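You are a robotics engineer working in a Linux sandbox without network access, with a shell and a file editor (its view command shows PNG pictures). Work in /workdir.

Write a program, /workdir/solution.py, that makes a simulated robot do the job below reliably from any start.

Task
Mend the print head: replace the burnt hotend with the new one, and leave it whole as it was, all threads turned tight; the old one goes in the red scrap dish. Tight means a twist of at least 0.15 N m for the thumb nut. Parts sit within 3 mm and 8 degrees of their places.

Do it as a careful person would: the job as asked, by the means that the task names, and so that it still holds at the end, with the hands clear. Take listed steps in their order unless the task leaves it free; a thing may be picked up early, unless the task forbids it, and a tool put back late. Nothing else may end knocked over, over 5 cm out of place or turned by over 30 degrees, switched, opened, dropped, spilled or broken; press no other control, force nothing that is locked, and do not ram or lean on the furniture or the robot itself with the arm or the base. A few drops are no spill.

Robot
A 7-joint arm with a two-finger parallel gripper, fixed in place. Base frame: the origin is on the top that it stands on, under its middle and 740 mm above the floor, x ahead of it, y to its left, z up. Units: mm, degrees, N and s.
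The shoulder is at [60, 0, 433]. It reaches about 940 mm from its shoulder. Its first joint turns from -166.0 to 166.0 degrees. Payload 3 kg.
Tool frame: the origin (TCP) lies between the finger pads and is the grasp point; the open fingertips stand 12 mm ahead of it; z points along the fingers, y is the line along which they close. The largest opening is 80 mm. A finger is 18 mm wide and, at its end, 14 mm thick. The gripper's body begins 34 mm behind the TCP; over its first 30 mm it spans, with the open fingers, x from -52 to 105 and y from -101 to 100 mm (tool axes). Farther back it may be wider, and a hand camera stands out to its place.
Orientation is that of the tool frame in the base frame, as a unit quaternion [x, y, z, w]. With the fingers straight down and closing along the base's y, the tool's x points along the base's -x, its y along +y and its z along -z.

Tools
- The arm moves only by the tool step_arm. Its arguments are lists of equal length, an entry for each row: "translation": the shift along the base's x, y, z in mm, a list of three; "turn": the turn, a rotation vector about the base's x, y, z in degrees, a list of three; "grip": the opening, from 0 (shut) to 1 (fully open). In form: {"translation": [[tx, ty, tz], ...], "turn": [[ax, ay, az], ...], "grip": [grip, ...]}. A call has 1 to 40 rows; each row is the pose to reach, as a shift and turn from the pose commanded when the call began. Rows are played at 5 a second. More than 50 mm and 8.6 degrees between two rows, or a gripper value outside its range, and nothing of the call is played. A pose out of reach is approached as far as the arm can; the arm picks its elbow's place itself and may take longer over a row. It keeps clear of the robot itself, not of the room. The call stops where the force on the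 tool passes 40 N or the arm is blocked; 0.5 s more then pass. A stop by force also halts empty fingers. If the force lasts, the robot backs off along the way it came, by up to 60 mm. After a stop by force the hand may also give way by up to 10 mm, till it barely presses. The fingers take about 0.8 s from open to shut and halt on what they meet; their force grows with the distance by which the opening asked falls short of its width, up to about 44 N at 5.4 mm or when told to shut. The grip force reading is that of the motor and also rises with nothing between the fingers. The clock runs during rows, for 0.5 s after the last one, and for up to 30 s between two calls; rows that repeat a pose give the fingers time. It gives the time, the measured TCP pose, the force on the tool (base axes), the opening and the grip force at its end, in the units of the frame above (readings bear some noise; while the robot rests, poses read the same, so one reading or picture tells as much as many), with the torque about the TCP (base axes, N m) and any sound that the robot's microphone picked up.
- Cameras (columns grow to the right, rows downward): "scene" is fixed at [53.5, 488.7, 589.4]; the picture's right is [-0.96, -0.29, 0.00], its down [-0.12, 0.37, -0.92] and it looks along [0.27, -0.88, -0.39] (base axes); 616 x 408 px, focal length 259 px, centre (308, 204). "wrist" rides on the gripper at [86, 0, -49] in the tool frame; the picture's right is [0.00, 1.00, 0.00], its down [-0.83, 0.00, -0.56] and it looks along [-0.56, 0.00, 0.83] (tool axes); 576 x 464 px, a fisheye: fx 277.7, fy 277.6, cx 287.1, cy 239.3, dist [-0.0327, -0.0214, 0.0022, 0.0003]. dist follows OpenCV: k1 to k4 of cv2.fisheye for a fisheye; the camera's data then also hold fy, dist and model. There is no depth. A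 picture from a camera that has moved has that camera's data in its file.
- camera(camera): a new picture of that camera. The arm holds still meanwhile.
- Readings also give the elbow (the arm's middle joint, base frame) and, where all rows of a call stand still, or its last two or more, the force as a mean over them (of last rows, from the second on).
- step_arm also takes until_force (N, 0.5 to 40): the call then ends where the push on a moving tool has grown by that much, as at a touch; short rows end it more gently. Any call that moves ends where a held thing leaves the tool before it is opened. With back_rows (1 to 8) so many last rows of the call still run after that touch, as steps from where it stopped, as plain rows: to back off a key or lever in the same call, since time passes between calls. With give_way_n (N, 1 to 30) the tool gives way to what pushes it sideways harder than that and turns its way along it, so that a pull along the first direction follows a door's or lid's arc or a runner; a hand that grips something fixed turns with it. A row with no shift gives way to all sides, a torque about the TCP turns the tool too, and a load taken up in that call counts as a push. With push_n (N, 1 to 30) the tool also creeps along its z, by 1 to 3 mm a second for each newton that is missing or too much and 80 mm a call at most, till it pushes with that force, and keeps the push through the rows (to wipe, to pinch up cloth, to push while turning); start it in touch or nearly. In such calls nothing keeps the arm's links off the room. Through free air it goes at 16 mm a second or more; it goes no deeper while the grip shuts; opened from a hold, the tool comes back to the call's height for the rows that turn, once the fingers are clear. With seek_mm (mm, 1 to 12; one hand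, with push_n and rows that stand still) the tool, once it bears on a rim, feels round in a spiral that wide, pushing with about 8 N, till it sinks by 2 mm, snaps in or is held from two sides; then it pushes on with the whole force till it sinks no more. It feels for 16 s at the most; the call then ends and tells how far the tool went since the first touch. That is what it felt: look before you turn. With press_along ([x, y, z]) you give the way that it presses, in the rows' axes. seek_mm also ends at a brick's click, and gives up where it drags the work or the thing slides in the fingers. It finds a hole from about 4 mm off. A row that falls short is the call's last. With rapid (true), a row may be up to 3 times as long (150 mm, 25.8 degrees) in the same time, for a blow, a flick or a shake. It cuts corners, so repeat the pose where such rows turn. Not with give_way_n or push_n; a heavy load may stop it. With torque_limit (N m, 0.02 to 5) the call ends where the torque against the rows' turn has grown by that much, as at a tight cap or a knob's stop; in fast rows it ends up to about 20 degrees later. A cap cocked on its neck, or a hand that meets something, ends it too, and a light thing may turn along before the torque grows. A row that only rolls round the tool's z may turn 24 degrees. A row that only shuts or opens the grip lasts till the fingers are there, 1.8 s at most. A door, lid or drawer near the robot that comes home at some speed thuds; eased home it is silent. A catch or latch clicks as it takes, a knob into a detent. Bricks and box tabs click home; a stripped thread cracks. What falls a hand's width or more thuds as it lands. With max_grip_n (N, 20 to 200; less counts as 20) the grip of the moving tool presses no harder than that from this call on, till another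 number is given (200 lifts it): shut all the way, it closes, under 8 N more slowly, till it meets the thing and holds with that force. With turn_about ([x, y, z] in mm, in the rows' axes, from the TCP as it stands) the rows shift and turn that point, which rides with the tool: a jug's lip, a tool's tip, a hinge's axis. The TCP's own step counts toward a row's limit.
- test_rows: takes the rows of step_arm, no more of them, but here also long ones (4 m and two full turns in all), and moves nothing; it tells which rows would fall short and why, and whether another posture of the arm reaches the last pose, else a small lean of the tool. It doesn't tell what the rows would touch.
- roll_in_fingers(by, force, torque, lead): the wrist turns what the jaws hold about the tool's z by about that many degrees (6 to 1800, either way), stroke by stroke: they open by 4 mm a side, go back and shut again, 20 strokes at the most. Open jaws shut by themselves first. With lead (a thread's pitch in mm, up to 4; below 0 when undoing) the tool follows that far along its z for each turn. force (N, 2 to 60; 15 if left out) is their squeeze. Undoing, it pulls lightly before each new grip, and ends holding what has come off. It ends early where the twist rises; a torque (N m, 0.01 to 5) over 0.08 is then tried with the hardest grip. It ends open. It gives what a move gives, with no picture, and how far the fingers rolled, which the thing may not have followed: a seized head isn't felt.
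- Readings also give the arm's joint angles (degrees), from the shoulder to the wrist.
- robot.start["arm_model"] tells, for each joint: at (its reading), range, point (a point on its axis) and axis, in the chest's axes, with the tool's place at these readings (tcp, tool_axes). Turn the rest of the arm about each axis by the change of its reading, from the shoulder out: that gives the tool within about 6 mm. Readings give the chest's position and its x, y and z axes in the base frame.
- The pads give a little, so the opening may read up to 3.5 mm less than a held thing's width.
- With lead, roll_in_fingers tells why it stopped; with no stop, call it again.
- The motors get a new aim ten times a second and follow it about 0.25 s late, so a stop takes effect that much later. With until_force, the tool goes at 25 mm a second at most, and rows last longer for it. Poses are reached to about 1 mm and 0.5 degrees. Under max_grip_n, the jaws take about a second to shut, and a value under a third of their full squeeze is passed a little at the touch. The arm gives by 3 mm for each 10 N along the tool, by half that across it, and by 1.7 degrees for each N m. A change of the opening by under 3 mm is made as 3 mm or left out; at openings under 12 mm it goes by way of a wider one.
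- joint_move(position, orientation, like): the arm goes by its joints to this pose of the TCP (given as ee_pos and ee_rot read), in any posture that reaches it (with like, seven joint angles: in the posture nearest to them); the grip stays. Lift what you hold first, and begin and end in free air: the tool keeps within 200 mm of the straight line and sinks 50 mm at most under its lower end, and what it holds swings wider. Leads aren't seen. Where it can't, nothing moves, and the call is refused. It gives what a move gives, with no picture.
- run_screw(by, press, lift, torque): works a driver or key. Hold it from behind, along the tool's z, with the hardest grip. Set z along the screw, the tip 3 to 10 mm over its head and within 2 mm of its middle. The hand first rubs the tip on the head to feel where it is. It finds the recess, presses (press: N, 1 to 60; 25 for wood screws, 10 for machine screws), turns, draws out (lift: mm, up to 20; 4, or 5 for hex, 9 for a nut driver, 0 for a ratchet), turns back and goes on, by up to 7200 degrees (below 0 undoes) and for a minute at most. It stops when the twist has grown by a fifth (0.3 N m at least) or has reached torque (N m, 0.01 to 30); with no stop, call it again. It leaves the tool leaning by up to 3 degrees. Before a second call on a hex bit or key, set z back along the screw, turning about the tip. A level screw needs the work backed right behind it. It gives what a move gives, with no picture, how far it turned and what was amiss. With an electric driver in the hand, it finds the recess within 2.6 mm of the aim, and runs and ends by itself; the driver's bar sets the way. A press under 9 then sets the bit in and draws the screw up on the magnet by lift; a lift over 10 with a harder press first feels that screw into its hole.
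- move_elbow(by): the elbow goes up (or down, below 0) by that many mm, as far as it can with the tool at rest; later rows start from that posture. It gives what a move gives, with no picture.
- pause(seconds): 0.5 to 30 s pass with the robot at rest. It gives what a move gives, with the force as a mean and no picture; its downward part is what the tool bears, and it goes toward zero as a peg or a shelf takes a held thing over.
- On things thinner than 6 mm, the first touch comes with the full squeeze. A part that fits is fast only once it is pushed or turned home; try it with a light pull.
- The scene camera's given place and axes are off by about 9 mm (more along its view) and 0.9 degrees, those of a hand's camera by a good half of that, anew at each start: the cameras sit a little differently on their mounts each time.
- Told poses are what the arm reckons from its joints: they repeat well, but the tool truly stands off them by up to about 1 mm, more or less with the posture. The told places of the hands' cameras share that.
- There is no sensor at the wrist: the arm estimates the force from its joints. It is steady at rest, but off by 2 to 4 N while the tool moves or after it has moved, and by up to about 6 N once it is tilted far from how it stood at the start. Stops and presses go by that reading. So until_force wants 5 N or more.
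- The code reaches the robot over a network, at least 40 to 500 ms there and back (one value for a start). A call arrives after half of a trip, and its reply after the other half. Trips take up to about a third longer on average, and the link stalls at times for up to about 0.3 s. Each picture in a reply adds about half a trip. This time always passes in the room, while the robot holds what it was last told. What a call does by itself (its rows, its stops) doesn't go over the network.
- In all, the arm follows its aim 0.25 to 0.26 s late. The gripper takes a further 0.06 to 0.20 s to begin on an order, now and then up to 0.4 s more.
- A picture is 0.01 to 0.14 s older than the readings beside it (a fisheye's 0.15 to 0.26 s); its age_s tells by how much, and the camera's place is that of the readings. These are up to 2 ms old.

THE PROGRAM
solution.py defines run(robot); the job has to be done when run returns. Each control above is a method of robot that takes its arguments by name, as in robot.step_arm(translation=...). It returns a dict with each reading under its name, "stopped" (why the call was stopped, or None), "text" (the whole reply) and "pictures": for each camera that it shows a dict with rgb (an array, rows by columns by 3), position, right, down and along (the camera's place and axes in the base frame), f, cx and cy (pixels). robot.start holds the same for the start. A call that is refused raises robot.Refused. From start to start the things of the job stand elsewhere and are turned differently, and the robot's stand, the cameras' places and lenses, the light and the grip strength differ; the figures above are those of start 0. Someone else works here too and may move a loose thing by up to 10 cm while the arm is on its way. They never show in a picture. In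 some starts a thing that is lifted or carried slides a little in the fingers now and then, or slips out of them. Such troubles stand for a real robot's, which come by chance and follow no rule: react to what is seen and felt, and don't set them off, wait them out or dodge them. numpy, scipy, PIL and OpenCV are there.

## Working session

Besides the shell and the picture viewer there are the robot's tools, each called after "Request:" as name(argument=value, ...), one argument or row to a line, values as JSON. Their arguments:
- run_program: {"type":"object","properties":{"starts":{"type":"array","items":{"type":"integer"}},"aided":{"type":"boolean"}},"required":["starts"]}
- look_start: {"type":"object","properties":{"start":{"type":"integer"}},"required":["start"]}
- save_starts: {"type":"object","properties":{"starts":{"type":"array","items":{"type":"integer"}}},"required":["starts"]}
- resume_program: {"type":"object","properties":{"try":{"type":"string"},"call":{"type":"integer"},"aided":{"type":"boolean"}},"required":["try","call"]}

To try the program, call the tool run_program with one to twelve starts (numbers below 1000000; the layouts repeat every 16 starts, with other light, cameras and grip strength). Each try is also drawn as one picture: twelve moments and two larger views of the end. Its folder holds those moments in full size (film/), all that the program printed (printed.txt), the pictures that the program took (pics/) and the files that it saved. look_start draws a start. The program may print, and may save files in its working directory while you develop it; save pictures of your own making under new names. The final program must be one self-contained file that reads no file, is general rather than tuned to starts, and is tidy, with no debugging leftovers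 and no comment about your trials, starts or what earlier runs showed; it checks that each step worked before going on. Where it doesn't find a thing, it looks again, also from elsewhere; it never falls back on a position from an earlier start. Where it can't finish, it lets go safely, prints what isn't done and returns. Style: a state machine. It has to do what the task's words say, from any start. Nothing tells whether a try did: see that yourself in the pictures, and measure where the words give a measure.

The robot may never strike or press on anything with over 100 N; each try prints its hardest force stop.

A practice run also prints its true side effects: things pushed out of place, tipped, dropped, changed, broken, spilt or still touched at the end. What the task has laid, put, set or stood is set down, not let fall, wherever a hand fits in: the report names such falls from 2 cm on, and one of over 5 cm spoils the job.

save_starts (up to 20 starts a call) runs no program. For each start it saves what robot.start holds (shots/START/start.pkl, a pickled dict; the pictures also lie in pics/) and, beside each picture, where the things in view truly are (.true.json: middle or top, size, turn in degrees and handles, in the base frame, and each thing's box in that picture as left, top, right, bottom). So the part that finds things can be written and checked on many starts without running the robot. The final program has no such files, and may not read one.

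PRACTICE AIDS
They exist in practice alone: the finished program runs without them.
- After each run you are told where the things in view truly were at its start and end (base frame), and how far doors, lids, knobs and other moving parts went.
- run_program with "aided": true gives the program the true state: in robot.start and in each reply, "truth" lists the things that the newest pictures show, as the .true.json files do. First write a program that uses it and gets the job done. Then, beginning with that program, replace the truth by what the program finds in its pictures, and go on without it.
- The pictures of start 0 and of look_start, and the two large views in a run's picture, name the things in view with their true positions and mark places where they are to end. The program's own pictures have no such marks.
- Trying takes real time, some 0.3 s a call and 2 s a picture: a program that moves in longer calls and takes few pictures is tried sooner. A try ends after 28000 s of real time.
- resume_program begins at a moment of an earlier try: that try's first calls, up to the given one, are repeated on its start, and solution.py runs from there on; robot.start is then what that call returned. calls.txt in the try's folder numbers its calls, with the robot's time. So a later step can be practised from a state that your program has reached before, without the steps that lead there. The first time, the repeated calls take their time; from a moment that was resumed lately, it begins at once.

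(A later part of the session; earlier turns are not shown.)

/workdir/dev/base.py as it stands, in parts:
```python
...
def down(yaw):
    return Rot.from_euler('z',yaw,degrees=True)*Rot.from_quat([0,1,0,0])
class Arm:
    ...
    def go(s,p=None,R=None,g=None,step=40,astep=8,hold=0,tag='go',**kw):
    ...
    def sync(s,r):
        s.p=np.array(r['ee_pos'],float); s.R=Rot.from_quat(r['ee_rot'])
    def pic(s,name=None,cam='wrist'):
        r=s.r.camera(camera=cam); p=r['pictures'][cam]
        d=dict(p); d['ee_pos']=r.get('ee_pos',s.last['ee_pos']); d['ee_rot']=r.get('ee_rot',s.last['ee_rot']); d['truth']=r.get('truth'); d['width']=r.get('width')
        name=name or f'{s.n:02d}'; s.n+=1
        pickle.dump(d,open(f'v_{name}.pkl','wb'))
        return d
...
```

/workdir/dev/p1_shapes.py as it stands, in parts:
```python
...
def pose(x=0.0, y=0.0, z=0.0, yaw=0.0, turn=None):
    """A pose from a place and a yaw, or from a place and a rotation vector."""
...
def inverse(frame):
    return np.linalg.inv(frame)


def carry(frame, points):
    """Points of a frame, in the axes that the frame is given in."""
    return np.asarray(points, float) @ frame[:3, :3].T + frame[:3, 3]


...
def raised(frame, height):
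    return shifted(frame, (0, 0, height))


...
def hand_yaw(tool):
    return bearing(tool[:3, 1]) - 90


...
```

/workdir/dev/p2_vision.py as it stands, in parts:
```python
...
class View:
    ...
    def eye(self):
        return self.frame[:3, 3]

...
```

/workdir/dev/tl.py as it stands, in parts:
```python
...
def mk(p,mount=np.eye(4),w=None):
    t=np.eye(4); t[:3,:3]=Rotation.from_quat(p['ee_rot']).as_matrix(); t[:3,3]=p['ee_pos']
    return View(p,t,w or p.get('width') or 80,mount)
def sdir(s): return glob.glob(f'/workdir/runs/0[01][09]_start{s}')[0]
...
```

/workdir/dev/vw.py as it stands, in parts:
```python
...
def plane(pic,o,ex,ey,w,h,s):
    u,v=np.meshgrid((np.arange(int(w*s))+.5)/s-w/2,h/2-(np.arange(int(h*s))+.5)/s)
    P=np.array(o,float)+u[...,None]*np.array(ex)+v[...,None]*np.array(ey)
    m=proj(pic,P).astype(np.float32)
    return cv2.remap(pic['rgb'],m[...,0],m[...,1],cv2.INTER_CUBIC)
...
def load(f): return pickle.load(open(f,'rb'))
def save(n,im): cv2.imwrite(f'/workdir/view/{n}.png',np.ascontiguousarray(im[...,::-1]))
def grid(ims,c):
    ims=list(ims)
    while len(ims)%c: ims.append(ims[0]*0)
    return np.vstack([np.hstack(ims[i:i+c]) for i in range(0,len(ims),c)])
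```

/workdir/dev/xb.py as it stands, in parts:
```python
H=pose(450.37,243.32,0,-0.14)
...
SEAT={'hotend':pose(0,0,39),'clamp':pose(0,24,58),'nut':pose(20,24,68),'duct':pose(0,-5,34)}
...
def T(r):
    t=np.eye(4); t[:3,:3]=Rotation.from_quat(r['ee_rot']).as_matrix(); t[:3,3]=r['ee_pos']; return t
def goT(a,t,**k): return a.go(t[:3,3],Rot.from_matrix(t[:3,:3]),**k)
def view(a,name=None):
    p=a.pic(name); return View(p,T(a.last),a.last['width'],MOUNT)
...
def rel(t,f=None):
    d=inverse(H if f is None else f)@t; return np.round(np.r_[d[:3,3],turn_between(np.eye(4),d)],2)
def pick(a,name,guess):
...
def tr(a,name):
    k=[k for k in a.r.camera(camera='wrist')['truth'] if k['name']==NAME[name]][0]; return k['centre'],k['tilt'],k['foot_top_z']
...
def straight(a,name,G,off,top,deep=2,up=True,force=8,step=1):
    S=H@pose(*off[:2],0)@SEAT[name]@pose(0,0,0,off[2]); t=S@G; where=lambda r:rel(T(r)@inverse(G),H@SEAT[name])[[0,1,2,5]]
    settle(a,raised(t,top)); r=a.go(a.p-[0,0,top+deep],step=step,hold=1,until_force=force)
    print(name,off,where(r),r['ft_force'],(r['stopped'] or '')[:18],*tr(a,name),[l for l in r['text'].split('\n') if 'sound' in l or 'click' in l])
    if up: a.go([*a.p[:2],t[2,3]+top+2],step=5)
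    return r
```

View /workdir/view/a.png

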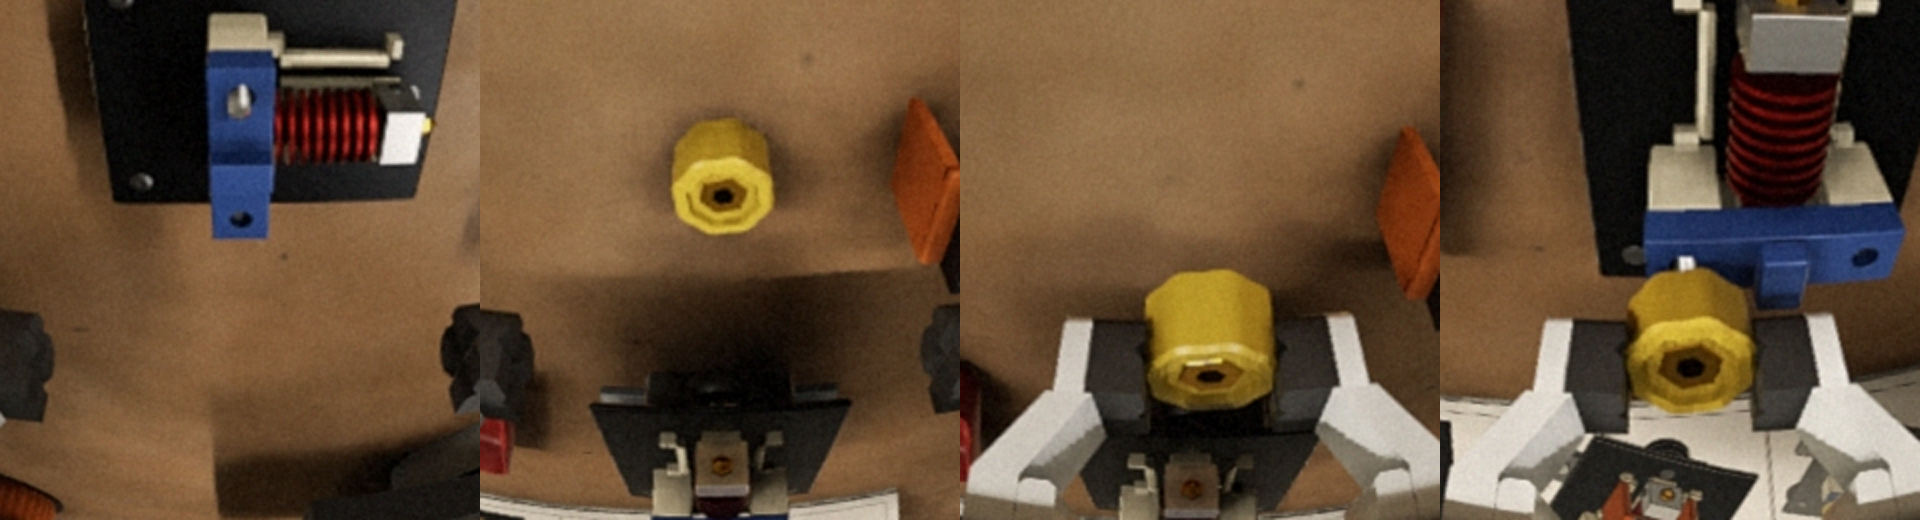

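```bash
cd /workdir/dev; cat > e9.py <<'E'
def run(robot):
    a=Arm(robot); a.quiet=1; a.g=0
    def say(tag,r): 
        a.last=r; print(tag,rel(T(r))[:3],round(hand_yaw(T(r))),'J7',r['joint angles'][6],'F',r['ft_force'],'M',r['moment'],'w',r['width'],r['stopped'],*tr(a,'nut'),[l for l in r['text'].split('\n') if 'sound' in l or 'click' in l or 'rolled' in l])
    r=robot.pause(seconds=.5); a.sync(r); say('start',r)
    a.go(a.p-[0,0,1.5],hold=2); say('press',a.last)
    a.go(a.p-[0,0,.3],R=down(-30),hold=1); say('turn',a.last)
    z=a.p.copy(); a.go(a.p+[0,0,3.5],step=1,hold=2); say('pull',a.last); a.go(z+[0,0,1.5],hold=1)
    a.go(g=.42,hold=2); say('open',a.last)
    for i in range(8):
        a.go([*carry(H,(20,24,0))[:2],max(90,a.p[2]-1)],down(160),hold=1)
        r=robot.roll_in_fingers(by=360,force=25,lead=.8,torque=.3); a.sync(r); a.g=r['width']/80; say('roll',r)
        if r['stopped']: print(r['text']); break
E
cat p1_shapes.py p2_vision.py base.py xb.py e9.py > ../solution.py
```

```text
(no output)
```

Request:
resume_program(
  try="runs/014_start14",
  call=426,
  aided=true,
)

```text
start 14: the program ran to its end; ended at 1059 s after 29 calls; force stops 1, the hardest at 52 N; side effects: none; picture: runs/015_start14/film.png
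truly, at the start (base frame, mm): new hotend middle [241.0, 370.0, 11.0], turned -80.0 degrees; hotend clamp middle [450.0, 268.0, 67.0], turned 0.0 degrees; thumb nut middle [470.0, 268.0, 78.0], turned 0.0 degrees; fan duct middle [450.0, 239.0, 55.0], turned 0.0 degrees; burnt hotend middle [450.0, 244.0, 50.0], turned 0.0 degrees; red scrap dish inside top [617.0, 251.0, 4.0], turned -17.0 degrees; leaflet middle [514.0, 559.0, 133.0], turned 7.0 degrees; red scrap dish middle [617.0, 251.0, 14.0], turned -17.0 degrees
truly, at the end (base frame, mm): new hotend middle [450.0, 243.0, 50.0], turned 0.0 degrees; hotend clamp middle [449.0, 267.0, 67.0], turned 0.0 degrees; thumb nut middle [470.0, 268.0, 78.0], turned -21.0 degrees; fan duct middle [380.0, 114.0, 21.0], turned 0.0 degrees; burnt hotend middle [618.0, 253.0, 15.0], turned -17.0 degrees; red scrap dish inside top [617.0, 252.0, 4.0], turned -17.0 degrees; red scrap dish middle [617.0, 252.0, 14.0], turned -17.0 degrees; leaflet middle [514.0, 559.0, 133.0], turned 7.0 degrees; stepper motor middle [830.0, 107.0, 31.0], turned -10.0 degrees
start [20.17 24.53 94.7 ] 90 J7 -31.7 F [0.2, 1.2, -1.2] M [0.03, -0.11, -0.08] w 22.7 None [470.0, 268.0, 83.0] 0 [73.0, 93.0] []
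press [20.17 24.53 94.7 ] 90 J7 -31.7 F [-0.6, 0.5, 1.9] M [0.02, -0.09, -0.09] w 22.7 None [470.0, 268.0, 83.0] 0 [73.0, 93.0] []
turn [20.57 23.73 94.4 ] -30 J7 57.6 F [3.0, 0.9, 2.0] M [0.02, -0.18, 0.05] w 22.7 None [470.0, 268.0, 83.0] 0 [73.0, 93.0] []
pull [20.57 23.83 94.4 ] -30 J7 57.5 F [3.6, 0.4, -4.6] M [0.07, -0.23, 0.04] w 22.7 None [470.0, 268.0, 83.0] 0 [73.0, 93.0] []
open [20.07 24.73 94.3 ] -30 J7 57.6 F [0.2, 1.1, -1.5] M [0.06, -0.14, -0.01] w 33.9 None [470.0, 268.0, 83.0] 0 [73.0, 93.0] []
roll [20.17 24.03 92.  ] 43 J7 -38.2 F [-0.3, 1.5, -0.6] M [-0.07, -0.19, -0.07] w 36.7 None [470.0, 268.0, 82.0] 0 [72.0, 92.0] ['fingers rolled: 360.0']
roll [20.47 23.63 90.7 ] -20 J7 25.9 F [0.0, 2.7, -1.2] M [-0.21, -0.18, -0.09] w 37.5 None [470.0, 268.0, 81.0] 0 [71.0, 91.0] ['fingers rolled: 360.0']
roll [19.97 23.43 88.6 ] 42 J7 -36.0 F [0.8, 3.5, -0.4] M [-0.27, -0.01, 0.03] w 37.8 None [470.0, 268.0, 80.0] 0 [70.0, 90.0] ['fingers rolled: 360.0']
roll [20.07 23.83 88.3 ] -20 J7 27.4 F [1.0, 1.8, -0.1] M [-0.07, -0.14, 0.05] w 37.5 None [470.0, 268.0, 80.0] 0 [70.0, 90.0] ['fingers rolled: 360.0']
roll [19.97 23.43 87.9 ] 46 J7 -23.8 F [-0.2, 0.4, -1.6] M [0.14, -0.07, 0.08] w 37.8 None [470.0, 268.0, 79.0] 0 [69.0, 89.0] ['fingers rolled: 360.0']
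roll [20.07 23.83 88.7 ] -39 J7 46.2 F [-1.0, 2.0, -0.2] M [-0.01, -0.29, 0.12] w 37.0 the twist at the wrist rose to the torque asked for [470.0, 268.0, 78.0] 0 [68.0, 88.0] ['fingers rolled: 226.0']
clock: 1058.4
ee_pos: [470.5, 267.1, 88.7]
ee_rot: [0.333, 0.943, 0.0, 0.001]
ft_force: [-1.0, 2.0, -0.2]
mean force: [-1.02, 2.09, 0.0]
moment: [-0.01, -0.29, 0.12]
width: 37.0
grip_force: 0.0
joint angles: [54.7, 34.9, -16.0, 133.1, 35.2, 15.7, 46.2]
elbow: [221.0, 187.9, 646.9]
chest position: [0.0, -0.2, 433.0]
chest axes: [[1.0, 0.0, 0.0], [0.0, 1.0, 0.0], [0.0, 0.0, 1.0]]
stops so far: 1, the hardest at 52 N
fingers rolled: 226.0
strokes: 3
stopped: the twist at the wrist rose to the torque asked for
```

```bash
cd /workdir/dev; tail -32 ../runs/015_start14/calls.txt | tr '\n' ';'; cat > e10.py <<'E'
def run(robot):
    a=Arm(robot); a.quiet=1; a.g=.46
    def say(tag,r): 
        a.last=r; print(tag,rel(T(r))[:3],round(hand_yaw(T(r)),1),'F',r['ft_force'],'M',r['moment'][2],'w',r['width'],r['stopped'],[k['yaw'] for k in robot.camera(camera='wrist')['truth'] if k['name']=='thumb nut'],[l for l in r['text'].split('\n') if 'sound' in l or 'click' in l or 'rolled' in l or 'stops so' in l])
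    r=robot.pause(seconds=.5); a.sync(r); say('start',r)
    for i in range(2):
        a.go([*carry(H,(20,24,0))[:2],max(90,a.p[2]-1)],down(160),hold=1); say('back',a.last)
        r=robot.roll_in_fingers(by=360,force=25,lead=.8,torque=.3); a.sync(r); a.g=r['width']/80; say('roll',r)
        if r['stopped']: break
    a.go([*carry(H,(20,24,0))[:2],89.5],down(130),hold=1); a.go(g=0,hold=5,max_grip_n=200); say('grip',a.last)
    y=130
    for i in range(16):
        y-=2.5; a.go(R=down(y),hold=2); say('tw',a.last)
    a.go(g=.45,hold=3)
E
cat p1_shapes.py p2_vision.py base.py xb.py e10.py > ../solution.py
```

```text
424 843.4 s step_arm;425 845.2 s step_arm;426 845.4 s camera;427 846.8 s pause;428 847.0 s camera;429 848.4 s step_arm;430 848.7 s camera;431 852.7 s step_arm;432 853.0 s camera;433 855.0 s step_arm;434 855.2 s camera;435 856.4 s step_arm;436 858.0 s step_arm;437 858.2 s camera;438 862.2 s step_arm;439 900.5 s roll_in_fingers;440 900.7 s camera;441 904.7 s step_arm;442 925.4 s roll_in_fingers;443 925.6 s camera;444 929.7 s step_arm;445 968.2 s roll_in_fingers;446 968.5 s camera;447 972.5 s step_arm;448 992.7 s roll_in_fingers;449 992.9 s camera;450 997.1 s step_arm;451 1035.6 s roll_in_fingers;452 1035.8 s camera;453 1039.9 s step_arm;454 1058.4 s roll_in_fingers;455 1058.6 s camera;
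```

Request:
resume_program(
  try="runs/015_start14",
  call=449,
  aided=true,
)

```text
start 14: the program ran to its end; ended at 1098 s after 46 calls; force stops 0; side effects: none; picture: runs/016_start14/film.png
truly, at the start (base frame, mm): new hotend middle [241.0, 370.0, 11.0], turned -80.0 degrees; hotend clamp middle [450.0, 268.0, 67.0], turned 0.0 degrees; thumb nut middle [470.0, 268.0, 78.0], turned 0.0 degrees; fan duct middle [450.0, 239.0, 55.0], turned 0.0 degrees; burnt hotend middle [450.0, 244.0, 50.0], turned 0.0 degrees; red scrap dish inside top [617.0, 251.0, 4.0], turned -17.0 degrees; leaflet middle [514.0, 559.0, 133.0], turned 7.0 degrees; red scrap dish middle [617.0, 251.0, 14.0], turned -17.0 degrees
truly, at the end (base frame, mm): new hotend middle [450.0, 243.0, 50.0], turned 0.0 degrees; hotend clamp middle [450.0, 267.0, 67.0], turned 0.0 degrees; thumb nut middle [470.0, 268.0, 78.0], turned -36.0 degrees; fan duct middle [380.0, 114.0, 21.0], turned 0.0 degrees; burnt hotend middle [618.0, 253.0, 15.0], turned -17.0 degrees; red scrap dish inside top [617.0, 252.0, 4.0], turned -17.0 degrees; red scrap dish middle [617.0, 252.0, 14.0], turned -17.0 degrees; leaflet middle [514.0, 559.0, 133.0], turned 7.0 degrees; stepper motor middle [830.0, 107.0, 31.0], turned -10.0 degrees
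start [20.17 23.73 88.6 ] -20.1 F [1.0, 1.9, -0.3] M 0.04 w 37.5 None [-134.0] []
back [20.47 24.23 89.9 ] -137.3 F [0.5, 0.9, 0.8] M -0.01 w 37.5 None [-134.0] []
roll [19.97 23.43 88.1 ] 42.6 F [0.2, 1.6, -0.4] M -0.03 w 37.5 None [-133.0] ['fingers rolled: 360.0']
back [19.87 24.13 90.1 ] -200.0 F [0.7, 1.8, -0.5] M 0.03 w 37.5 None [-133.0] []
roll [19.77 24.03 89.2 ] -38.3 F [0.7, 1.4, -0.4] M 0.01 w 37.0 the twist at the wrist rose to the torque asked for [-21.0] ['fingers rolled: 226.0']
grip [19.97 24.13 89.2 ] -230.1 F [0.0, 1.5, 0.7] M 0.09 w 23.2 None [-21.0] []
tw [19.87 24.23 89.2 ] -232.1 F [0.9, 1.0, -0.1] M 0.2 w 23.2 None [-21.0] []
tw [19.97 24.23 89.2 ] -235.0 F [0.5, 1.6, -0.9] M 0.29 w 23.2 None [-21.0] []
tw [19.97 24.13 89.2 ] -237.4 F [2.0, 3.1, -0.6] M 0.05 w 23.2 None [-21.0] []
tw [19.97 24.13 89.2 ] -239.7 F [2.4, 0.9, -0.5] M 0.08 w 23.0 None [-21.0] []
tw [19.97 24.23 89.1 ] -242.4 F [2.0, 2.1, 0.2] M 0.01 w 23.0 None [-21.0] []
tw [19.97 24.43 89.1 ] -244.9 F [0.5, 0.9, 0.7] M 0.16 w 22.7 None [-21.0] []
tw [19.97 24.33 89.1 ] -247.3 F [1.5, 1.7, 0.2] M 0.25 w 22.7 None [-22.0] []
tw [19.97 24.43 89.1 ] -249.6 F [0.8, 1.7, 0.4] M 0.24 w 22.7 None [-23.0] []
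tw [19.97 24.53 89.1 ] -252.0 F [0.1, 0.9, 0.0] M 0.32 w 22.7 None [-25.0] []
tw [19.97 24.53 89.1 ] -254.5 F [2.3, 1.6, 0.9] M 0.22 w 22.7 None [-27.0] []
tw [19.97 24.73 89.4 ] -257.3 F [3.0, 2.1, 0.3] M 0.12 w 22.7 None [-29.0] []
tw [20.07 24.63 89.5 ] -259.7 F [4.8, 3.2, -0.1] M 0.31 w 23.0 None [-31.0] []
tw [20.07 24.63 89.5 ] -261.9 F [4.4, 2.3, 0.5] M 0.29 w 23.0 None [-33.0] []
tw [20.07 24.63 89.6 ] -264.3 F [3.5, 2.6, -0.2] M 0.5 w 23.0 None [-35.0] []
tw [20.17 24.53 89.7 ] -267.0 F [4.6, 3.0, -1.0] M 0.3 w 23.0 None [-36.0] []
tw [20.17 24.63 89.8 ] -269.6 F [4.3, 2.3, -0.8] M 0.11 w 23.0 None [-36.0] []
```

```bash
cd /workdir/dev; cat > e10.py <<'E'
def run(robot):
    a=Arm(robot); a.quiet=1; a.g=.42
    def say(tag,r): 
        a.last=r; print(tag,rel(T(r))[:3],round(hand_yaw(T(r)),1),'J7',r['joint angles'][6],'F',r['ft_force'],'M',r['moment'][2],'w',r['width'],r['stopped'],[k['yaw'] for k in robot.camera(camera='wrist')['truth'] if k['name']=='thumb nut'],[l for l in r['text'].split('\n') if 'sound' in l or 'click' in l or 'rolled' in l or 'stops so' in l or 'crack' in l])
    r=robot.pause(seconds=.5); a.sync(r); say('start',r)
    for i in range(8):
        a.go([*carry(H,(20,24,0))[:2],max(90,a.p[2]-1)],down(160),hold=1); say('back',a.last)
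        r=robot.roll_in_fingers(by=360,force=25,lead=.8,torque=.3); a.sync(r); a.g=r['width']/80; say('roll',r)
        if r['stopped']: break
    for tq in (.3,.4,.5,.65,.8,1.):
        a.go([*carry(H,(20,24,0))[:2],89.5],down(90),hold=1)
        r=robot.roll_in_fingers(by=90,force=25,lead=.8,torque=tq); a.sync(r); a.g=r['width']/80; say(f'roll {tq}',r)
E
cat p1_shapes.py p2_vision.py base.py xb.py e10.py > ../solution.py
```

```text
(no output)
```

Request:
resume_program(
  try="runs/015_start14",
  call=437,
  aided=true,
)

```text
start 14: the program ran to its end; ended at 1214 s after 52 calls; force stops 0; side effects: none; picture: runs/017_start14/film.png
truly, at the start (base frame, mm): new hotend middle [241.0, 370.0, 11.0], turned -80.0 degrees; hotend clamp middle [450.0, 268.0, 67.0], turned 0.0 degrees; thumb nut middle [470.0, 268.0, 78.0], turned 0.0 degrees; fan duct middle [450.0, 239.0, 55.0], turned 0.0 degrees; burnt hotend middle [450.0, 244.0, 50.0], turned 0.0 degrees; red scrap dish inside top [617.0, 251.0, 4.0], turned -17.0 degrees; leaflet middle [514.0, 559.0, 133.0], turned 7.0 degrees; red scrap dish middle [617.0, 251.0, 14.0], turned -17.0 degrees
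truly, at the end (base frame, mm): new hotend middle [450.0, 243.0, 50.0], turned 0.0 degrees; hotend clamp middle [451.0, 267.0, 67.0], turned 0.0 degrees; thumb nut middle [470.0, 268.0, 78.0], turned -29.0 degrees; fan duct middle [380.0, 114.0, 21.0], turned 0.0 degrees; burnt hotend middle [618.0, 253.0, 15.0], turned -17.0 degrees; red scrap dish inside top [617.0, 252.0, 4.0], turned -17.0 degrees; red scrap dish middle [617.0, 252.0, 14.0], turned -17.0 degrees; leaflet middle [514.0, 559.0, 133.0], turned 7.0 degrees; stepper motor middle [830.0, 107.0, 31.0], turned -10.0 degrees
start [20.27 24.53 94.4 ] -29.7 J7 57.6 F [0.3, 1.1, -1.5] M 0.0 w 33.9 None [-136.0] []
back [19.87 24.73 94.8 ] -137.1 J7 118.7 F [0.2, 0.8, -0.3] M -0.05 w 33.9 None [-136.0] []
roll [19.97 23.43 93.4 ] 42.9 J7 -39.8 F [0.6, 1.3, -0.5] M -0.17 w 37.5 None [-136.0] ['fingers rolled: 360.0']
back [20.37 24.63 92.4 ] -200.2 J7 -129.1 F [0.1, 0.5, -0.3] M -0.02 w 37.5 None [-136.0] []
roll [20.47 23.93 91.5 ] -20.3 J7 26.0 F [0.1, 3.4, -0.4] M -0.03 w 37.5 None [-134.0] ['fingers rolled: 360.0']
back [20.47 25.03 90.5 ] -137.2 J7 119.2 F [-0.5, 2.0, -0.2] M 0.06 w 37.5 None [-134.0] []
roll [20.17 23.53 89.3 ] 42.7 J7 -38.5 F [0.3, 1.5, -1.0] M -0.02 w 37.5 None [-133.0] ['fingers rolled: 360.0']
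back [19.77 24.33 90.2 ] -199.7 J7 -125.5 F [0.4, 1.2, -0.1] M 0.04 w 37.5 None [-133.0] []
roll [19.77 24.03 89.7 ] -20.3 J7 27.9 F [1.8, 2.0, -1.0] M -0.03 w 37.2 None [-131.0] ['fingers rolled: 360.0']
back [20.27 24.83 89.9 ] -136.6 J7 118.8 F [-0.3, 1.1, -0.9] M 0.03 w 37.2 None [-131.0] []
roll [19.97 23.63 89.3 ] 43.4 J7 -37.8 F [0.4, 0.9, 0.6] M 0.03 w 37.5 None [-130.0] ['fingers rolled: 360.0']
back [20.07 24.63 89.7 ] -199.9 J7 -124.0 F [-0.6, 2.7, 0.5] M -0.06 w 37.5 None [-130.0] []
roll [18.77 24.03 89.4 ] -226.8 J7 -108.3 F [1.2, 0.8, -1.2] M 0.02 w 36.4 None [-23.0] ['fingers rolled: 360.0']
back [20.57 24.23 90.2 ] -199.8 J7 -126.8 F [-0.6, 2.3, -1.2] M 0.02 w 36.4 None [-23.0] []
roll [20.87 23.63 89.8 ] -19.7 J7 27.4 F [-0.1, 1.3, 0.2] M 0.04 w 37.5 None [-24.0] ['fingers rolled: 360.0']
back [20.07 24.33 89.8 ] -200.0 J7 -106.4 F [0.4, 1.8, -0.4] M -0.03 w 37.5 None [-24.0] []
roll [20.07 24.03 89.5 ] -19.5 J7 36.6 F [0.3, 1.7, -2.3] M 0.06 w 37.5 None [-26.0] ['fingers rolled: 360.0']
roll 0.3 [20.27 24.13 89.3 ] 36.2 J7 0.2 F [0.4, 2.1, 0.2] M -0.01 w 37.5 None [-27.0] ['fingers rolled: 90.0']
roll 0.4 [20.07 24.13 89.6 ] 0.3 J7 29.4 F [1.5, 1.9, 0.3] M -0.06 w 37.5 None [-28.0] ['fingers rolled: 90.0']
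roll 0.5 [19.87 24.03 89.1 ] -0.2 J7 30.3 F [0.4, 1.2, -1.3] M -0.08 w 37.5 None [-28.0] ['fingers rolled: 90.0']
roll 0.65 [20.47 23.83 89.2 ] 0.0 J7 30.3 F [0.8, 1.2, 0.5] M -0.07 w 37.5 None [-29.0] ['fingers rolled: 90.0']
roll 0.8 [20.27 23.83 90.1 ] 0.1 J7 30.9 F [-0.4, 1.6, -0.6] M 0.01 w 37.5 None [-29.0] ['fingers rolled: 90.0']
roll 1.0 [20.57 23.73 89.2 ] 0.1 J7 30.6 F [-1.7, 1.6, -0.7] M 0.11 w 37.5 None [-29.0] ['fingers rolled: 90.0']
```

```bash
cd /workdir/dev; cat > e10.py <<'E'
def run(robot):
    a=Arm(robot); a.quiet=1; a.g=.42
    def say(tag,r): 
        a.last=r; print(tag,rel(T(r))[:3],round(hand_yaw(T(r)),1),'J7',r['joint angles'][6],'F',r['ft_force'],'M',r['moment'][2],'w',r['width'],r['stopped'],[k['yaw'] for k in robot.camera(camera='wrist')['truth'] if k['name']=='thumb nut'],[l for l in r['text'].split('\n') if 'sound' in l or 'click' in l or 'rolled' in l or 'stops so' in l or 'crack' in l])
    r=robot.pause(seconds=.5); a.sync(r); say('start',r)
    for i in range(5):
        a.go([*carry(H,(20,24,0))[:2],91.5],hold=1)
        r=robot.roll_in_fingers(by=540,force=50,lead=.8,torque=.3); a.sync(r); a.g=r['width']/80; say('roll',r)
        if r['stopped']: break
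    for tq in (.3,.3,.4,.4,.5,.5,.65,.8,1.,1.5):
        a.go([*carry(H,(20,24,0))[:2],90.5],down(90),hold=1)
        r=robot.roll_in_fingers(by=90,force=50,lead=.8,torque=tq); a.sync(r); a.g=r['width']/80; say(f'roll {tq}',r)
E
cat p1_shapes.py p2_vision.py base.py xb.py e10.py > ../solution.py
```

```text
(no output)
```

Request:
resume_program(
  try="runs/015_start14",
  call=437,
  aided=true,
)

```text
start 14: the program ran to its end; ended at 1162 s after 44 calls; force stops 0; side effects: none; picture: runs/018_start14/film.png
truly, at the start (base frame, mm): new hotend middle [241.0, 370.0, 11.0], turned -80.0 degrees; hotend clamp middle [450.0, 268.0, 67.0], turned 0.0 degrees; thumb nut middle [470.0, 268.0, 78.0], turned 0.0 degrees; fan duct middle [450.0, 239.0, 55.0], turned 0.0 degrees; burnt hotend middle [450.0, 244.0, 50.0], turned 0.0 degrees; red scrap dish inside top [617.0, 251.0, 4.0], turned -17.0 degrees; leaflet middle [514.0, 559.0, 133.0], turned 7.0 degrees; red scrap dish middle [617.0, 251.0, 14.0], turned -17.0 degrees
truly, at the end (base frame, mm): new hotend middle [450.0, 243.0, 50.0], turned 0.0 degrees; hotend clamp middle [451.0, 267.0, 67.0], turned 0.0 degrees; thumb nut middle [470.0, 268.0, 78.0], turned -46.0 degrees; fan duct middle [380.0, 114.0, 21.0], turned 0.0 degrees; burnt hotend middle [618.0, 253.0, 15.0], turned -17.0 degrees; red scrap dish inside top [617.0, 252.0, 4.0], turned -17.0 degrees; red scrap dish middle [617.0, 252.0, 14.0], turned -17.0 degrees; leaflet middle [514.0, 559.0, 133.0], turned 7.0 degrees; stepper motor middle [830.0, 107.0, 31.0], turned -10.0 degrees
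start [20.17 24.53 94.3 ] -29.7 J7 57.6 F [0.2, 1.2, -1.4] M 0.0 w 33.9 None [-136.0] []
roll [20.37 23.73 89.6 ] -29.4 J7 55.4 F [0.8, 2.4, 0.2] M -0.03 w 35.8 None [45.0] ['fingers rolled: 540.0']
roll [19.67 24.23 89.4 ] -30.3 J7 54.8 F [0.2, 1.8, 0.0] M 0.07 w 36.1 None [-135.0] ['fingers rolled: 540.0']
roll [20.17 23.83 90.  ] -30.4 J7 54.8 F [0.1, 1.0, -1.0] M 0.01 w 35.8 None [45.0] ['fingers rolled: 540.0']
roll [20.27 23.83 91.4 ] -39.6 J7 61.8 F [0.9, 1.7, 0.2] M 0.03 w 35.8 the twist at the wrist rose to the torque asked for [-25.0] ['fingers rolled: 392.0']
roll 0.3 [19.87 23.63 90.1 ] 78.6 J7 -26.7 F [0.6, 2.2, 0.5] M -0.04 w 36.7 the twist at the wrist rose to the torque asked for [-26.0] ['fingers rolled: 1.0']
roll 0.3 [20.07 24.23 91.  ] 76.9 J7 -25.6 F [1.1, 1.5, 0.4] M 0.05 w 36.7 the twist at the wrist rose to the torque asked for [-28.0] ['fingers rolled: 2.0']
roll 0.4 [20.07 23.83 90.8 ] -14.7 J7 42.4 F [0.6, 0.9, -0.3] M 0.02 w 37.0 None [-38.0] ['fingers rolled: 90.0']
roll 0.4 [20.07 23.53 90.8 ] 63.1 J7 -14.8 F [-1.4, 2.2, 0.2] M -0.06 w 35.8 the twist at the wrist rose to the torque asked for [-38.0] ['fingers rolled: 22.0']
roll 0.5 [20.87 23.63 90.3 ] 0.2 J7 31.4 F [-0.4, 2.4, -0.3] M 0.1 w 35.8 None [-40.0] ['fingers rolled: 90.0']
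roll 0.5 [20.67 23.73 90.2 ] 0.2 J7 31.7 F [-0.6, 2.2, -0.8] M -0.01 w 35.8 None [-41.0] ['fingers rolled: 90.0']
roll 0.65 [20.37 24.13 89.9 ] -0.1 J7 32.4 F [0.6, 1.4, 0.7] M 0.0 w 35.8 None [-43.0] ['fingers rolled: 90.0']
roll 0.8 [20.37 23.73 91.2 ] -0.2 J7 32.4 F [0.8, 3.0, -0.5] M 0.02 w 35.8 None [-44.0] ['fingers rolled: 90.0']
roll 1.0 [20.77 23.93 90.4 ] 0.2 J7 32.3 F [-0.3, 2.3, -0.1] M 0.0 w 35.8 None [-45.0] ['fingers rolled: 90.0']
roll 1.5 [20.37 23.93 90.1 ] 0.0 J7 32.3 F [-1.0, 1.3, -1.0] M 0.08 w 35.8 None [-46.0] ['fingers rolled: 90.0']
```

```bash
cd /workdir/dev; tail -2 ../runs/018_start14/calls.txt; cat > e11.py <<'E'
def run(robot):
    a=Arm(robot); a.quiet=1; a.g=.45
    a.go(a.p+[0,0,50]); a.go(R=down(90))
    G=pick(a,'duct',pose(380,114,0,0))
    goT(a,raised(H@SEAT['duct']@G,50))
    for off in [(0,0,0),(0,.8,0),(0,-.8,0),(.8,0,0),(-.8,0,0),(0,1.5,0),(0,-1.5,0),(1.5,0,0),(-1.5,0,0),(0,0,2)]:
        straight(a,'duct',G,off,8,deep=2,force=7)
    r=straight(a,'duct',G,(0,0,0),8,deep=0,force=7,up=False); view(a,'duct_in')
    for i in range(9):
        r=a.go(a.p-[0,0,1],hold=2); print(rel(T(r)@inverse(G),H@SEAT['duct'])[:3],r['ft_force'],r['stopped'],*tr(a,'duct'),[l for l in r['text'].split('\n') if 'sound' in l or 'click' in l])
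    for i in range(6):
        r=a.go(a.p+[0,0,2],hold=2); print(rel(T(r)@inverse(G),H@SEAT['duct'])[:3],r['ft_force'],r['stopped'],*tr(a,'duct'),[l for l in r['text'].split('\n') if 'sound' in l or 'click' in l])
E
cat p1_shapes.py p2_vision.py base.py xb.py e11.py > ../solution.py
```

```text
480 1161.9 s roll_in_fingers
481 1162.1 s camera
```

Request:
resume_program(
  try="runs/018_start14",
  call=481,
  aided=true,
)

```text
start 14: the program ran to its end; ended at 1316 s after 130 calls; force stops 0; side effects: ph duct is still touched; picture: runs/019_start14/film.png
truly, at the start (base frame, mm): new hotend middle [241.0, 370.0, 11.0], turned -80.0 degrees; hotend clamp middle [450.0, 268.0, 67.0], turned 0.0 degrees; thumb nut middle [470.0, 268.0, 78.0], turned 0.0 degrees; fan duct middle [450.0, 239.0, 55.0], turned 0.0 degrees; burnt hotend middle [450.0, 244.0, 50.0], turned 0.0 degrees; red scrap dish inside top [617.0, 251.0, 4.0], turned -17.0 degrees; leaflet middle [514.0, 559.0, 133.0], turned 7.0 degrees; red scrap dish middle [617.0, 251.0, 14.0], turned -17.0 degrees
truly, at the end (base frame, mm): new hotend middle [450.0, 243.0, 50.0], turned 0.0 degrees; hotend clamp middle [451.0, 267.0, 67.0], turned 0.0 degrees; thumb nut middle [470.0, 268.0, 78.0], turned -46.0 degrees; fan duct middle [450.0, 239.0, 55.0], turned -1.0 degrees; burnt hotend middle [618.0, 253.0, 15.0], turned -17.0 degrees; red scrap dish inside top [617.0, 252.0, 4.0], turned -17.0 degrees; red scrap dish middle [617.0, 252.0, 14.0], turned -17.0 degrees; leaflet middle [514.0, 559.0, 133.0], turned 7.0 degrees; stepper motor middle [830.0, 107.0, 31.0], turned -10.0 degrees
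2
duct (0, 0, 0) [-0.41  0.25  1.04 -0.02] [1.0, 2.5, 0.5] stopped in row 10: [450.0, 239.0, 56.0] 1 [35.0, 78.0] []
duct (0, 0.8, 0) [-0.37  0.34  1.04  0.06] [0.7, 1.3, 0.3] stopped in row 11: [450.0, 239.0, 56.0] 1 [35.0, 78.0] []
duct (0, -0.8, 0) [-0.54  0.01  1.04  0.3 ] [-1.6, 3.5, 0.3] stopped in row 9:  [450.0, 239.0, 57.0] 0 [35.0, 78.0] []
duct (0.8, 0, 0) [0.8  0.18 3.34 0.14] [0.8, 1.9, 0.8] stopped in row 7:  [451.0, 239.0, 59.0] 1 [38.0, 80.0] []
duct (-0.8, 0, 0) [-0.78  0.31  1.04 -0.18] [0.3, 1.8, -1.1] stopped in row 9:  [450.0, 239.0, 57.0] 1 [35.0, 78.0] []
duct (0, 1.5, 0) [ 0.09  0.89  3.74 -0.18] [1.5, 0.6, -0.4] stopped in row 6:  [451.0, 240.0, 59.0] 0 [38.0, 80.0] []
duct (0, -1.5, 0) [ 0.   -1.62  4.44  0.3 ] [0.5, 2.6, -1.5] stopped in row 7:  [451.0, 237.0, 60.0] 1 [39.0, 81.0] []
duct (1.5, 0, 0) [0.63 0.21 3.14 0.14] [0.9, 2.4, -0.8] stopped in row 8:  [451.0, 239.0, 59.0] 1 [37.0, 80.0] []
duct (-1.5, 0, 0) [-0.87  0.35  0.84 -0.18] [-0.1, 2.3, 1.8] stopped in row 10: [450.0, 239.0, 56.0] 1 [35.0, 78.0] []
duct (0, 0, 2) [-0.22  0.29  2.14  2.09] [-3.2, 4.7, -1.5] stopped in row 9:  [450.0, 239.0, 58.0] 1 [37.0, 79.0] []
duct (0, 0, 0) [-0.58  0.28  0.84 -0.02] [-1.9, 1.3, 1.9]  [450.0, 239.0, 56.0] 1 [35.0, 78.0] []
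[-0.58  0.38  0.74] [-1.6, 1.2, 4.6] None [450.0, 239.0, 56.0] 1 [35.0, 77.0] []
[-0.54  0.52  0.74] [-3.0, 2.1, 7.4] None [450.0, 239.0, 56.0] 0 [35.0, 77.0] []
[-0.54  0.42  0.64] [-4.6, 1.7, 10.8] None [450.0, 239.0, 56.0] 0 [35.0, 77.0] []
[-0.54  0.42  0.64] [-4.2, 1.8, 10.6] None [450.0, 239.0, 56.0] 0 [35.0, 77.0] []
[-0.54  0.52  0.64] [-5.5, 1.1, 14.0] None [450.0, 239.0, 56.0] 0 [35.0, 77.0] []
[-0.44  0.51  0.54] [-6.4, 0.7, 16.2] None [450.0, 239.0, 56.0] 0 [35.0, 77.0] []
[-0.44  0.54  0.54] [-6.9, 0.0, 19.0] None [450.0, 239.0, 56.0] 0 [35.0, 77.0] []
[-0.67  0.42 -0.56] [-7.7, -0.6, 20.0] None [450.0, 239.0, 55.0] 0 [34.0, 76.0] []
[-0.67  0.35 -0.56] [-5.7, -3.6, 20.3] None [450.0, 239.0, 55.0] 0 [34.0, 76.0] []
[-0.67  0.35 -0.56] [-5.1, -2.5, 18.5] None [450.0, 239.0, 55.0] 0 [34.0, 76.0] []
[-0.6   0.35 -0.56] [-4.7, -2.1, 14.0] None [450.0, 239.0, 55.0] 0 [34.0, 76.0] []
[-0.64  0.31 -0.56] [-4.5, -1.3, 10.1] None [450.0, 239.0, 55.0] 0 [34.0, 76.0] []
[-0.6   0.18 -0.56] [-0.7, 0.1, 3.0] None [450.0, 239.0, 55.0] 0 [34.0, 76.0] []
[-0.67  0.18 -0.56] [0.3, 0.8, -3.9] None [450.0, 239.0, 55.0] 0 [34.0, 76.0] []
[-0.64  0.14 -0.56] [0.7, 1.3, -9.7] None [450.0, 239.0, 55.0] 0 [34.0, 76.0] []
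```

```bash
cd /workdir/dev; cat > e12.py <<'E'
def run(robot):
    a=Arm(robot); a.quiet=1
    c=robot.start['pictures']['scene']; print(c['position'],c['along'],c['f'])
    al=c['along']*[1,1,0]; al/=np.linalg.norm(al); p=c['position']+al*270; p[2]=c['position'][2]-150
    y=np.degrees(np.arctan2(al[1],al[0])); print(p,y)
    a.go([a.p[0],a.p[1],max(p[2],330)]); a.go(p)
    for k in (0,90,180,45):
        yy=(y+k+60)%360-60
        a.go(R=down((yy+np.degrees(2*np.arctan2(*(a.R*down(0).inv()).as_quat()[2:])))/2)); a.go(R=down(yy),hold=2); a.pic(f'h{k}','scene')
E
cat base.py e12.py > ../solution.py
```

```text
(no output)
```

Request:
run_program(
  starts=[0],
)

```text
start 0: the program ran to its end; ended at 34 s after 14 calls; force stops 0; side effects: none; picture: runs/020_start0/film.png
truly, at the start (base frame, mm): new hotend middle [698.0, 244.0, 11.0], turned 87.0 degrees; hotend clamp middle [600.0, 218.0, 67.0], turned 0.0 degrees; thumb nut middle [620.0, 218.0, 78.0], turned 0.0 degrees; fan duct middle [600.0, 189.0, 55.0], turned 0.0 degrees; burnt hotend middle [600.0, 194.0, 50.0], turned 0.0 degrees; red scrap dish inside top [892.0, 181.0, 4.0], turned 27.0 degrees
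truly, at the end (base frame, mm): new hotend middle [698.0, 244.0, 11.0], turned 87.0 degrees; hotend clamp middle [600.0, 218.0, 67.0], turned 0.0 degrees; thumb nut middle [620.0, 218.0, 78.0], turned 0.0 degrees; fan duct middle [600.0, 189.0, 55.0], turned 0.0 degrees; burnt hotend middle [600.0, 194.0, 50.0], turned 0.0 degrees; red scrap dish inside top [892.0, 181.0, 4.0], turned 27.0 degrees
[ 53.5 488.7 589.4] [ 0.27 -0.88 -0.39] 259.0
[133.07 230.69 439.4 ] -72.86109685606843
```

```bash
cd /workdir/dev; cat > t2.py <<'E'
from tl import *
import vw
ims=[]
for k in (0,90,180,45):
    p=load(f'../runs/020_start0/v_h{k}.pkl'); t=np.eye(4); t[:3,:3]=Rotation.from_quat(p['ee_rot']).as_matrix(); t[:3,3]=p['ee_pos']
    ax=1 if k in(0,180) else 0
    im=vw.plane(p,carry(t,(0,0,-90)),t[:3,ax],-t[:3,2],300,260,3)
    for x in range(-140,141,20): cv2.line(im,(int((x+150)*3),0),(int((x+150)*3),12),(0,255,0),1); cv2.putText(im,str(x),(int((x+150)*3)-12,26),0,.4,(0,255,0))
    for z in range(-200,41,20): y=int((z+220)*3); cv2.line(im,(0,y),(12,y),(0,255,0),1); cv2.putText(im,str(z),(14,y+4),0,.4,(0,255,0))
    ims.append(im); print(carry(inverse(t),p['position']))
save('a',grid(ims,2))
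E
python t2.py
```

```text
[ 270.34   -0.49 -149.78]
[  -0.69  269.55 -150.59]
[-270.07    1.2  -150.  ]
[ 190.52  191.59 -149.14]
```

View /workdir/view/a.png

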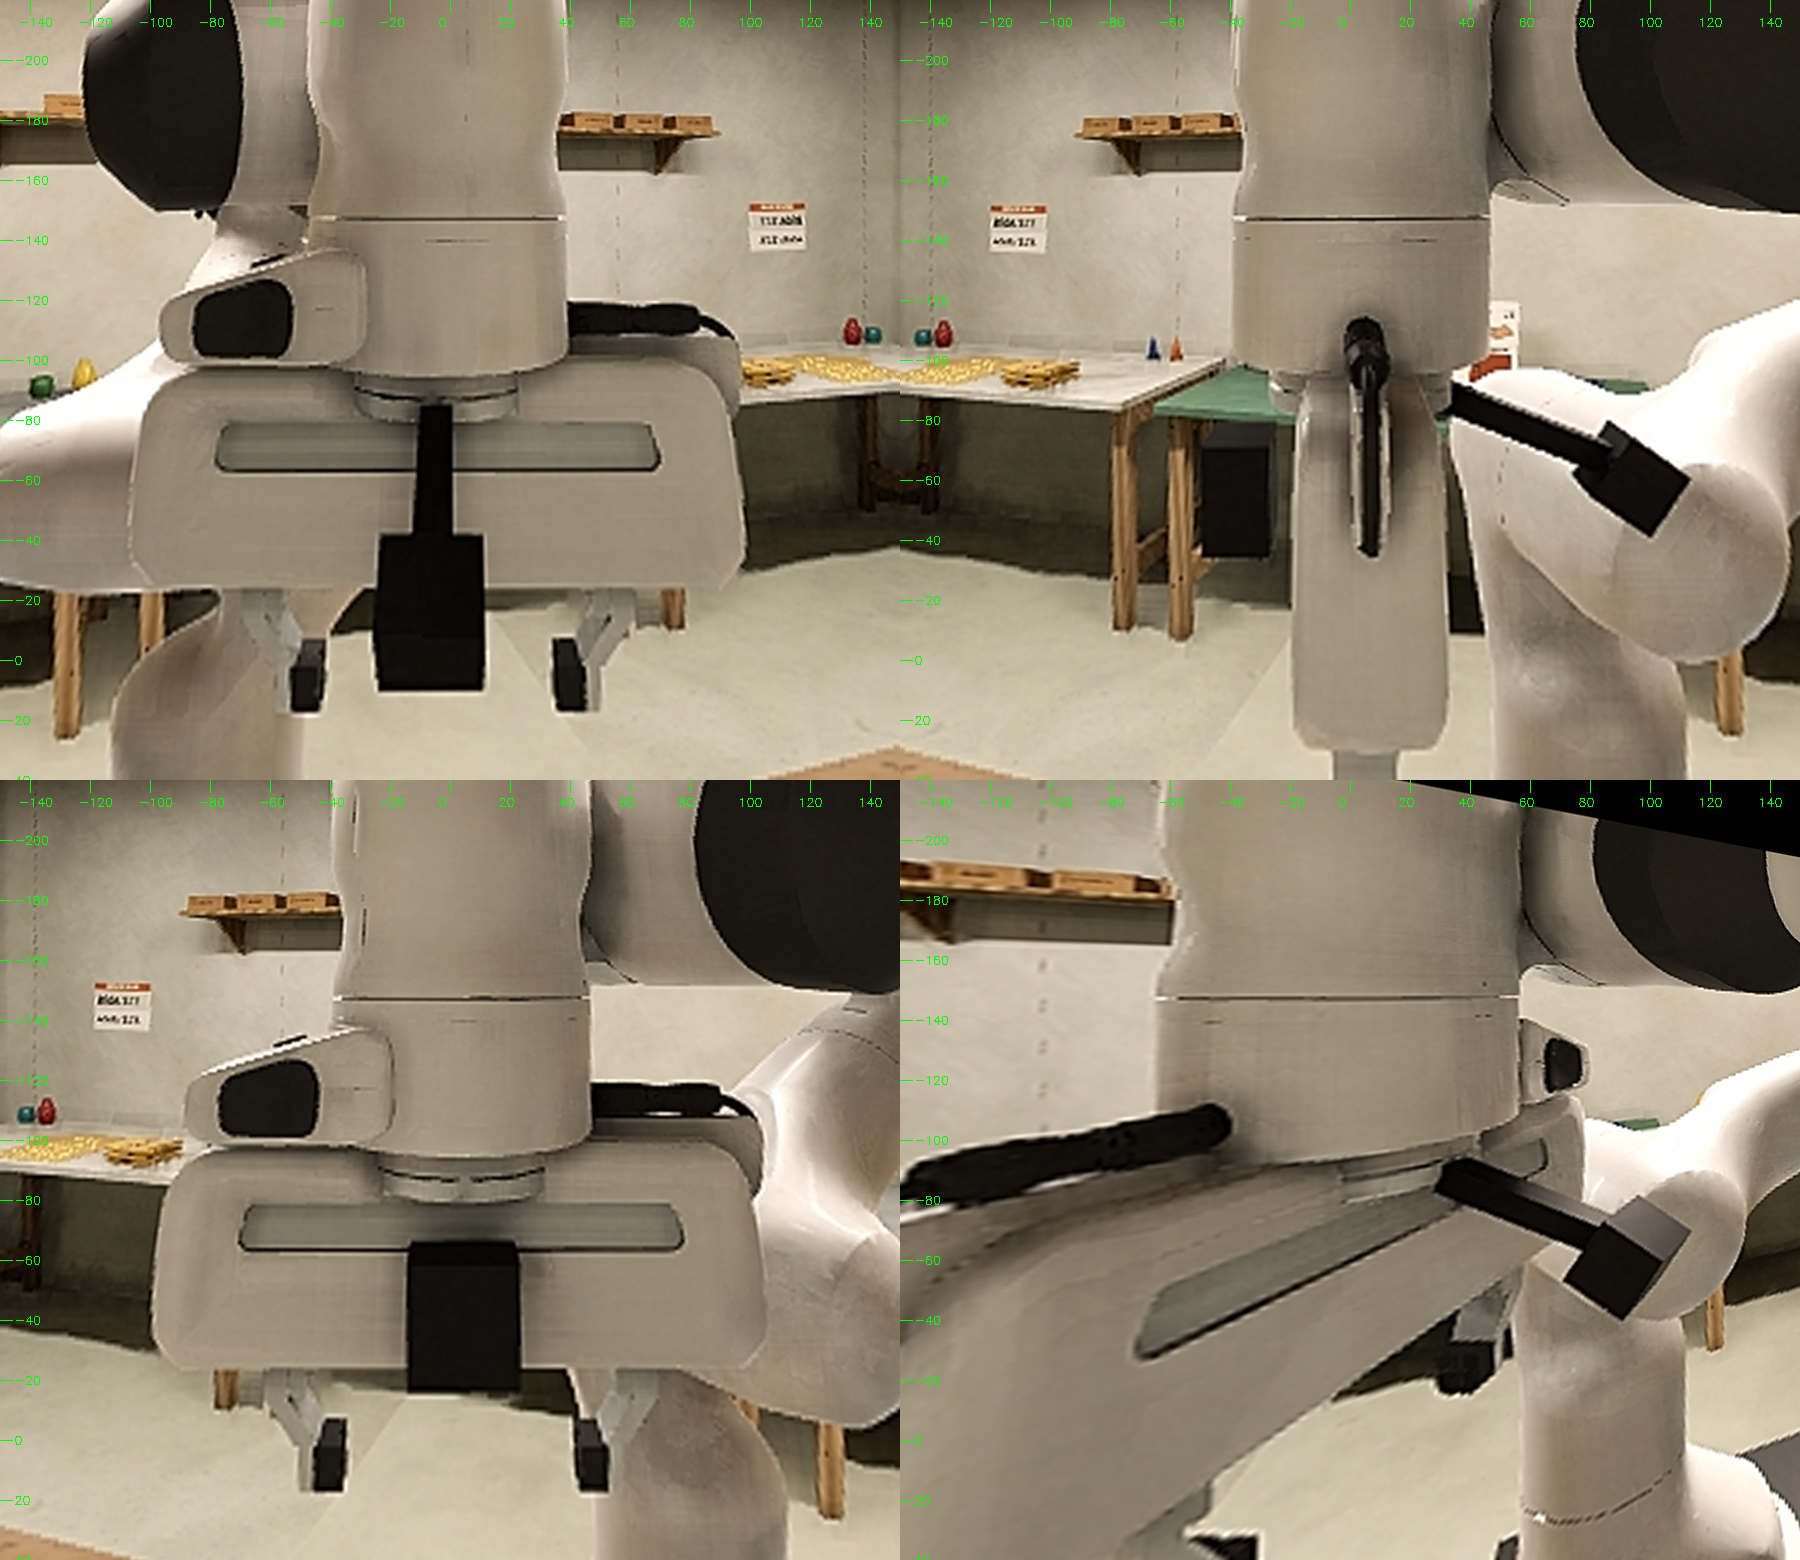

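```bash
cd /workdir/dev; cat > t2.py <<'E'
from tl import *
ims=[]
pal={'valid':(90,90,90),'black':(20,20,20),'table':(150,120,90),'red':(255,0,0),'orange':(255,140,0),'yellow':(255,255,0),'blue':(0,80,255)}
for s in (0,1,2,3,5,6,8,9,10,11,12,13):
    p=load(f'{sdir(s)}/v_s2.pkl' if s%2 else f'{sdir(s)}/v_c2.pkl'); v=mk(p); C=v.colours; im=np.zeros_like(p['rgb'])
    for k,c in pal.items(): im[C[k]]=c
    ims.append(im)
save('a',grid(ims,3))
import glob
print({tuple(np.round(load(f)['chest position'])) for f in glob.glob('../shots/*/start.pkl')})
E
python t2.py
cat > e13.py <<'E'
def run(robot):
    a=Arm(robot); a.quiet=1
    print({k:v for k,v in robot.start.items() if k not in('pictures','text','arm_model','truth')})
    for p,t in (((700,150,20),0),((830,170,20),0),((850,170,20),10),((860,172,20),20),((870,175,20),25),((880,175,20),30),((892,181,20),35)):
        R=Rot.from_rotvec(np.array([np.sin(.2),-np.cos(.2),0])*t,degrees=True)*down(12)
        r=robot.test_rows(translation=[(np.array(p)-a.p).tolist()],turn=[(R*a.R.inv()).as_rotvec(degrees=True).tolist()],grip=[1]); print(p,t,r)
    r=robot.joint_move(position=[500,100,300],orientation=down(60).as_quat().tolist(),like=[10,0,0,140,0,35,-50]); print(r['text'])
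E
cat base.py e13.py > ../solution.py
```

```text
{(np.float64(0.0), np.float64(-0.0), np.float64(433.0))}
```

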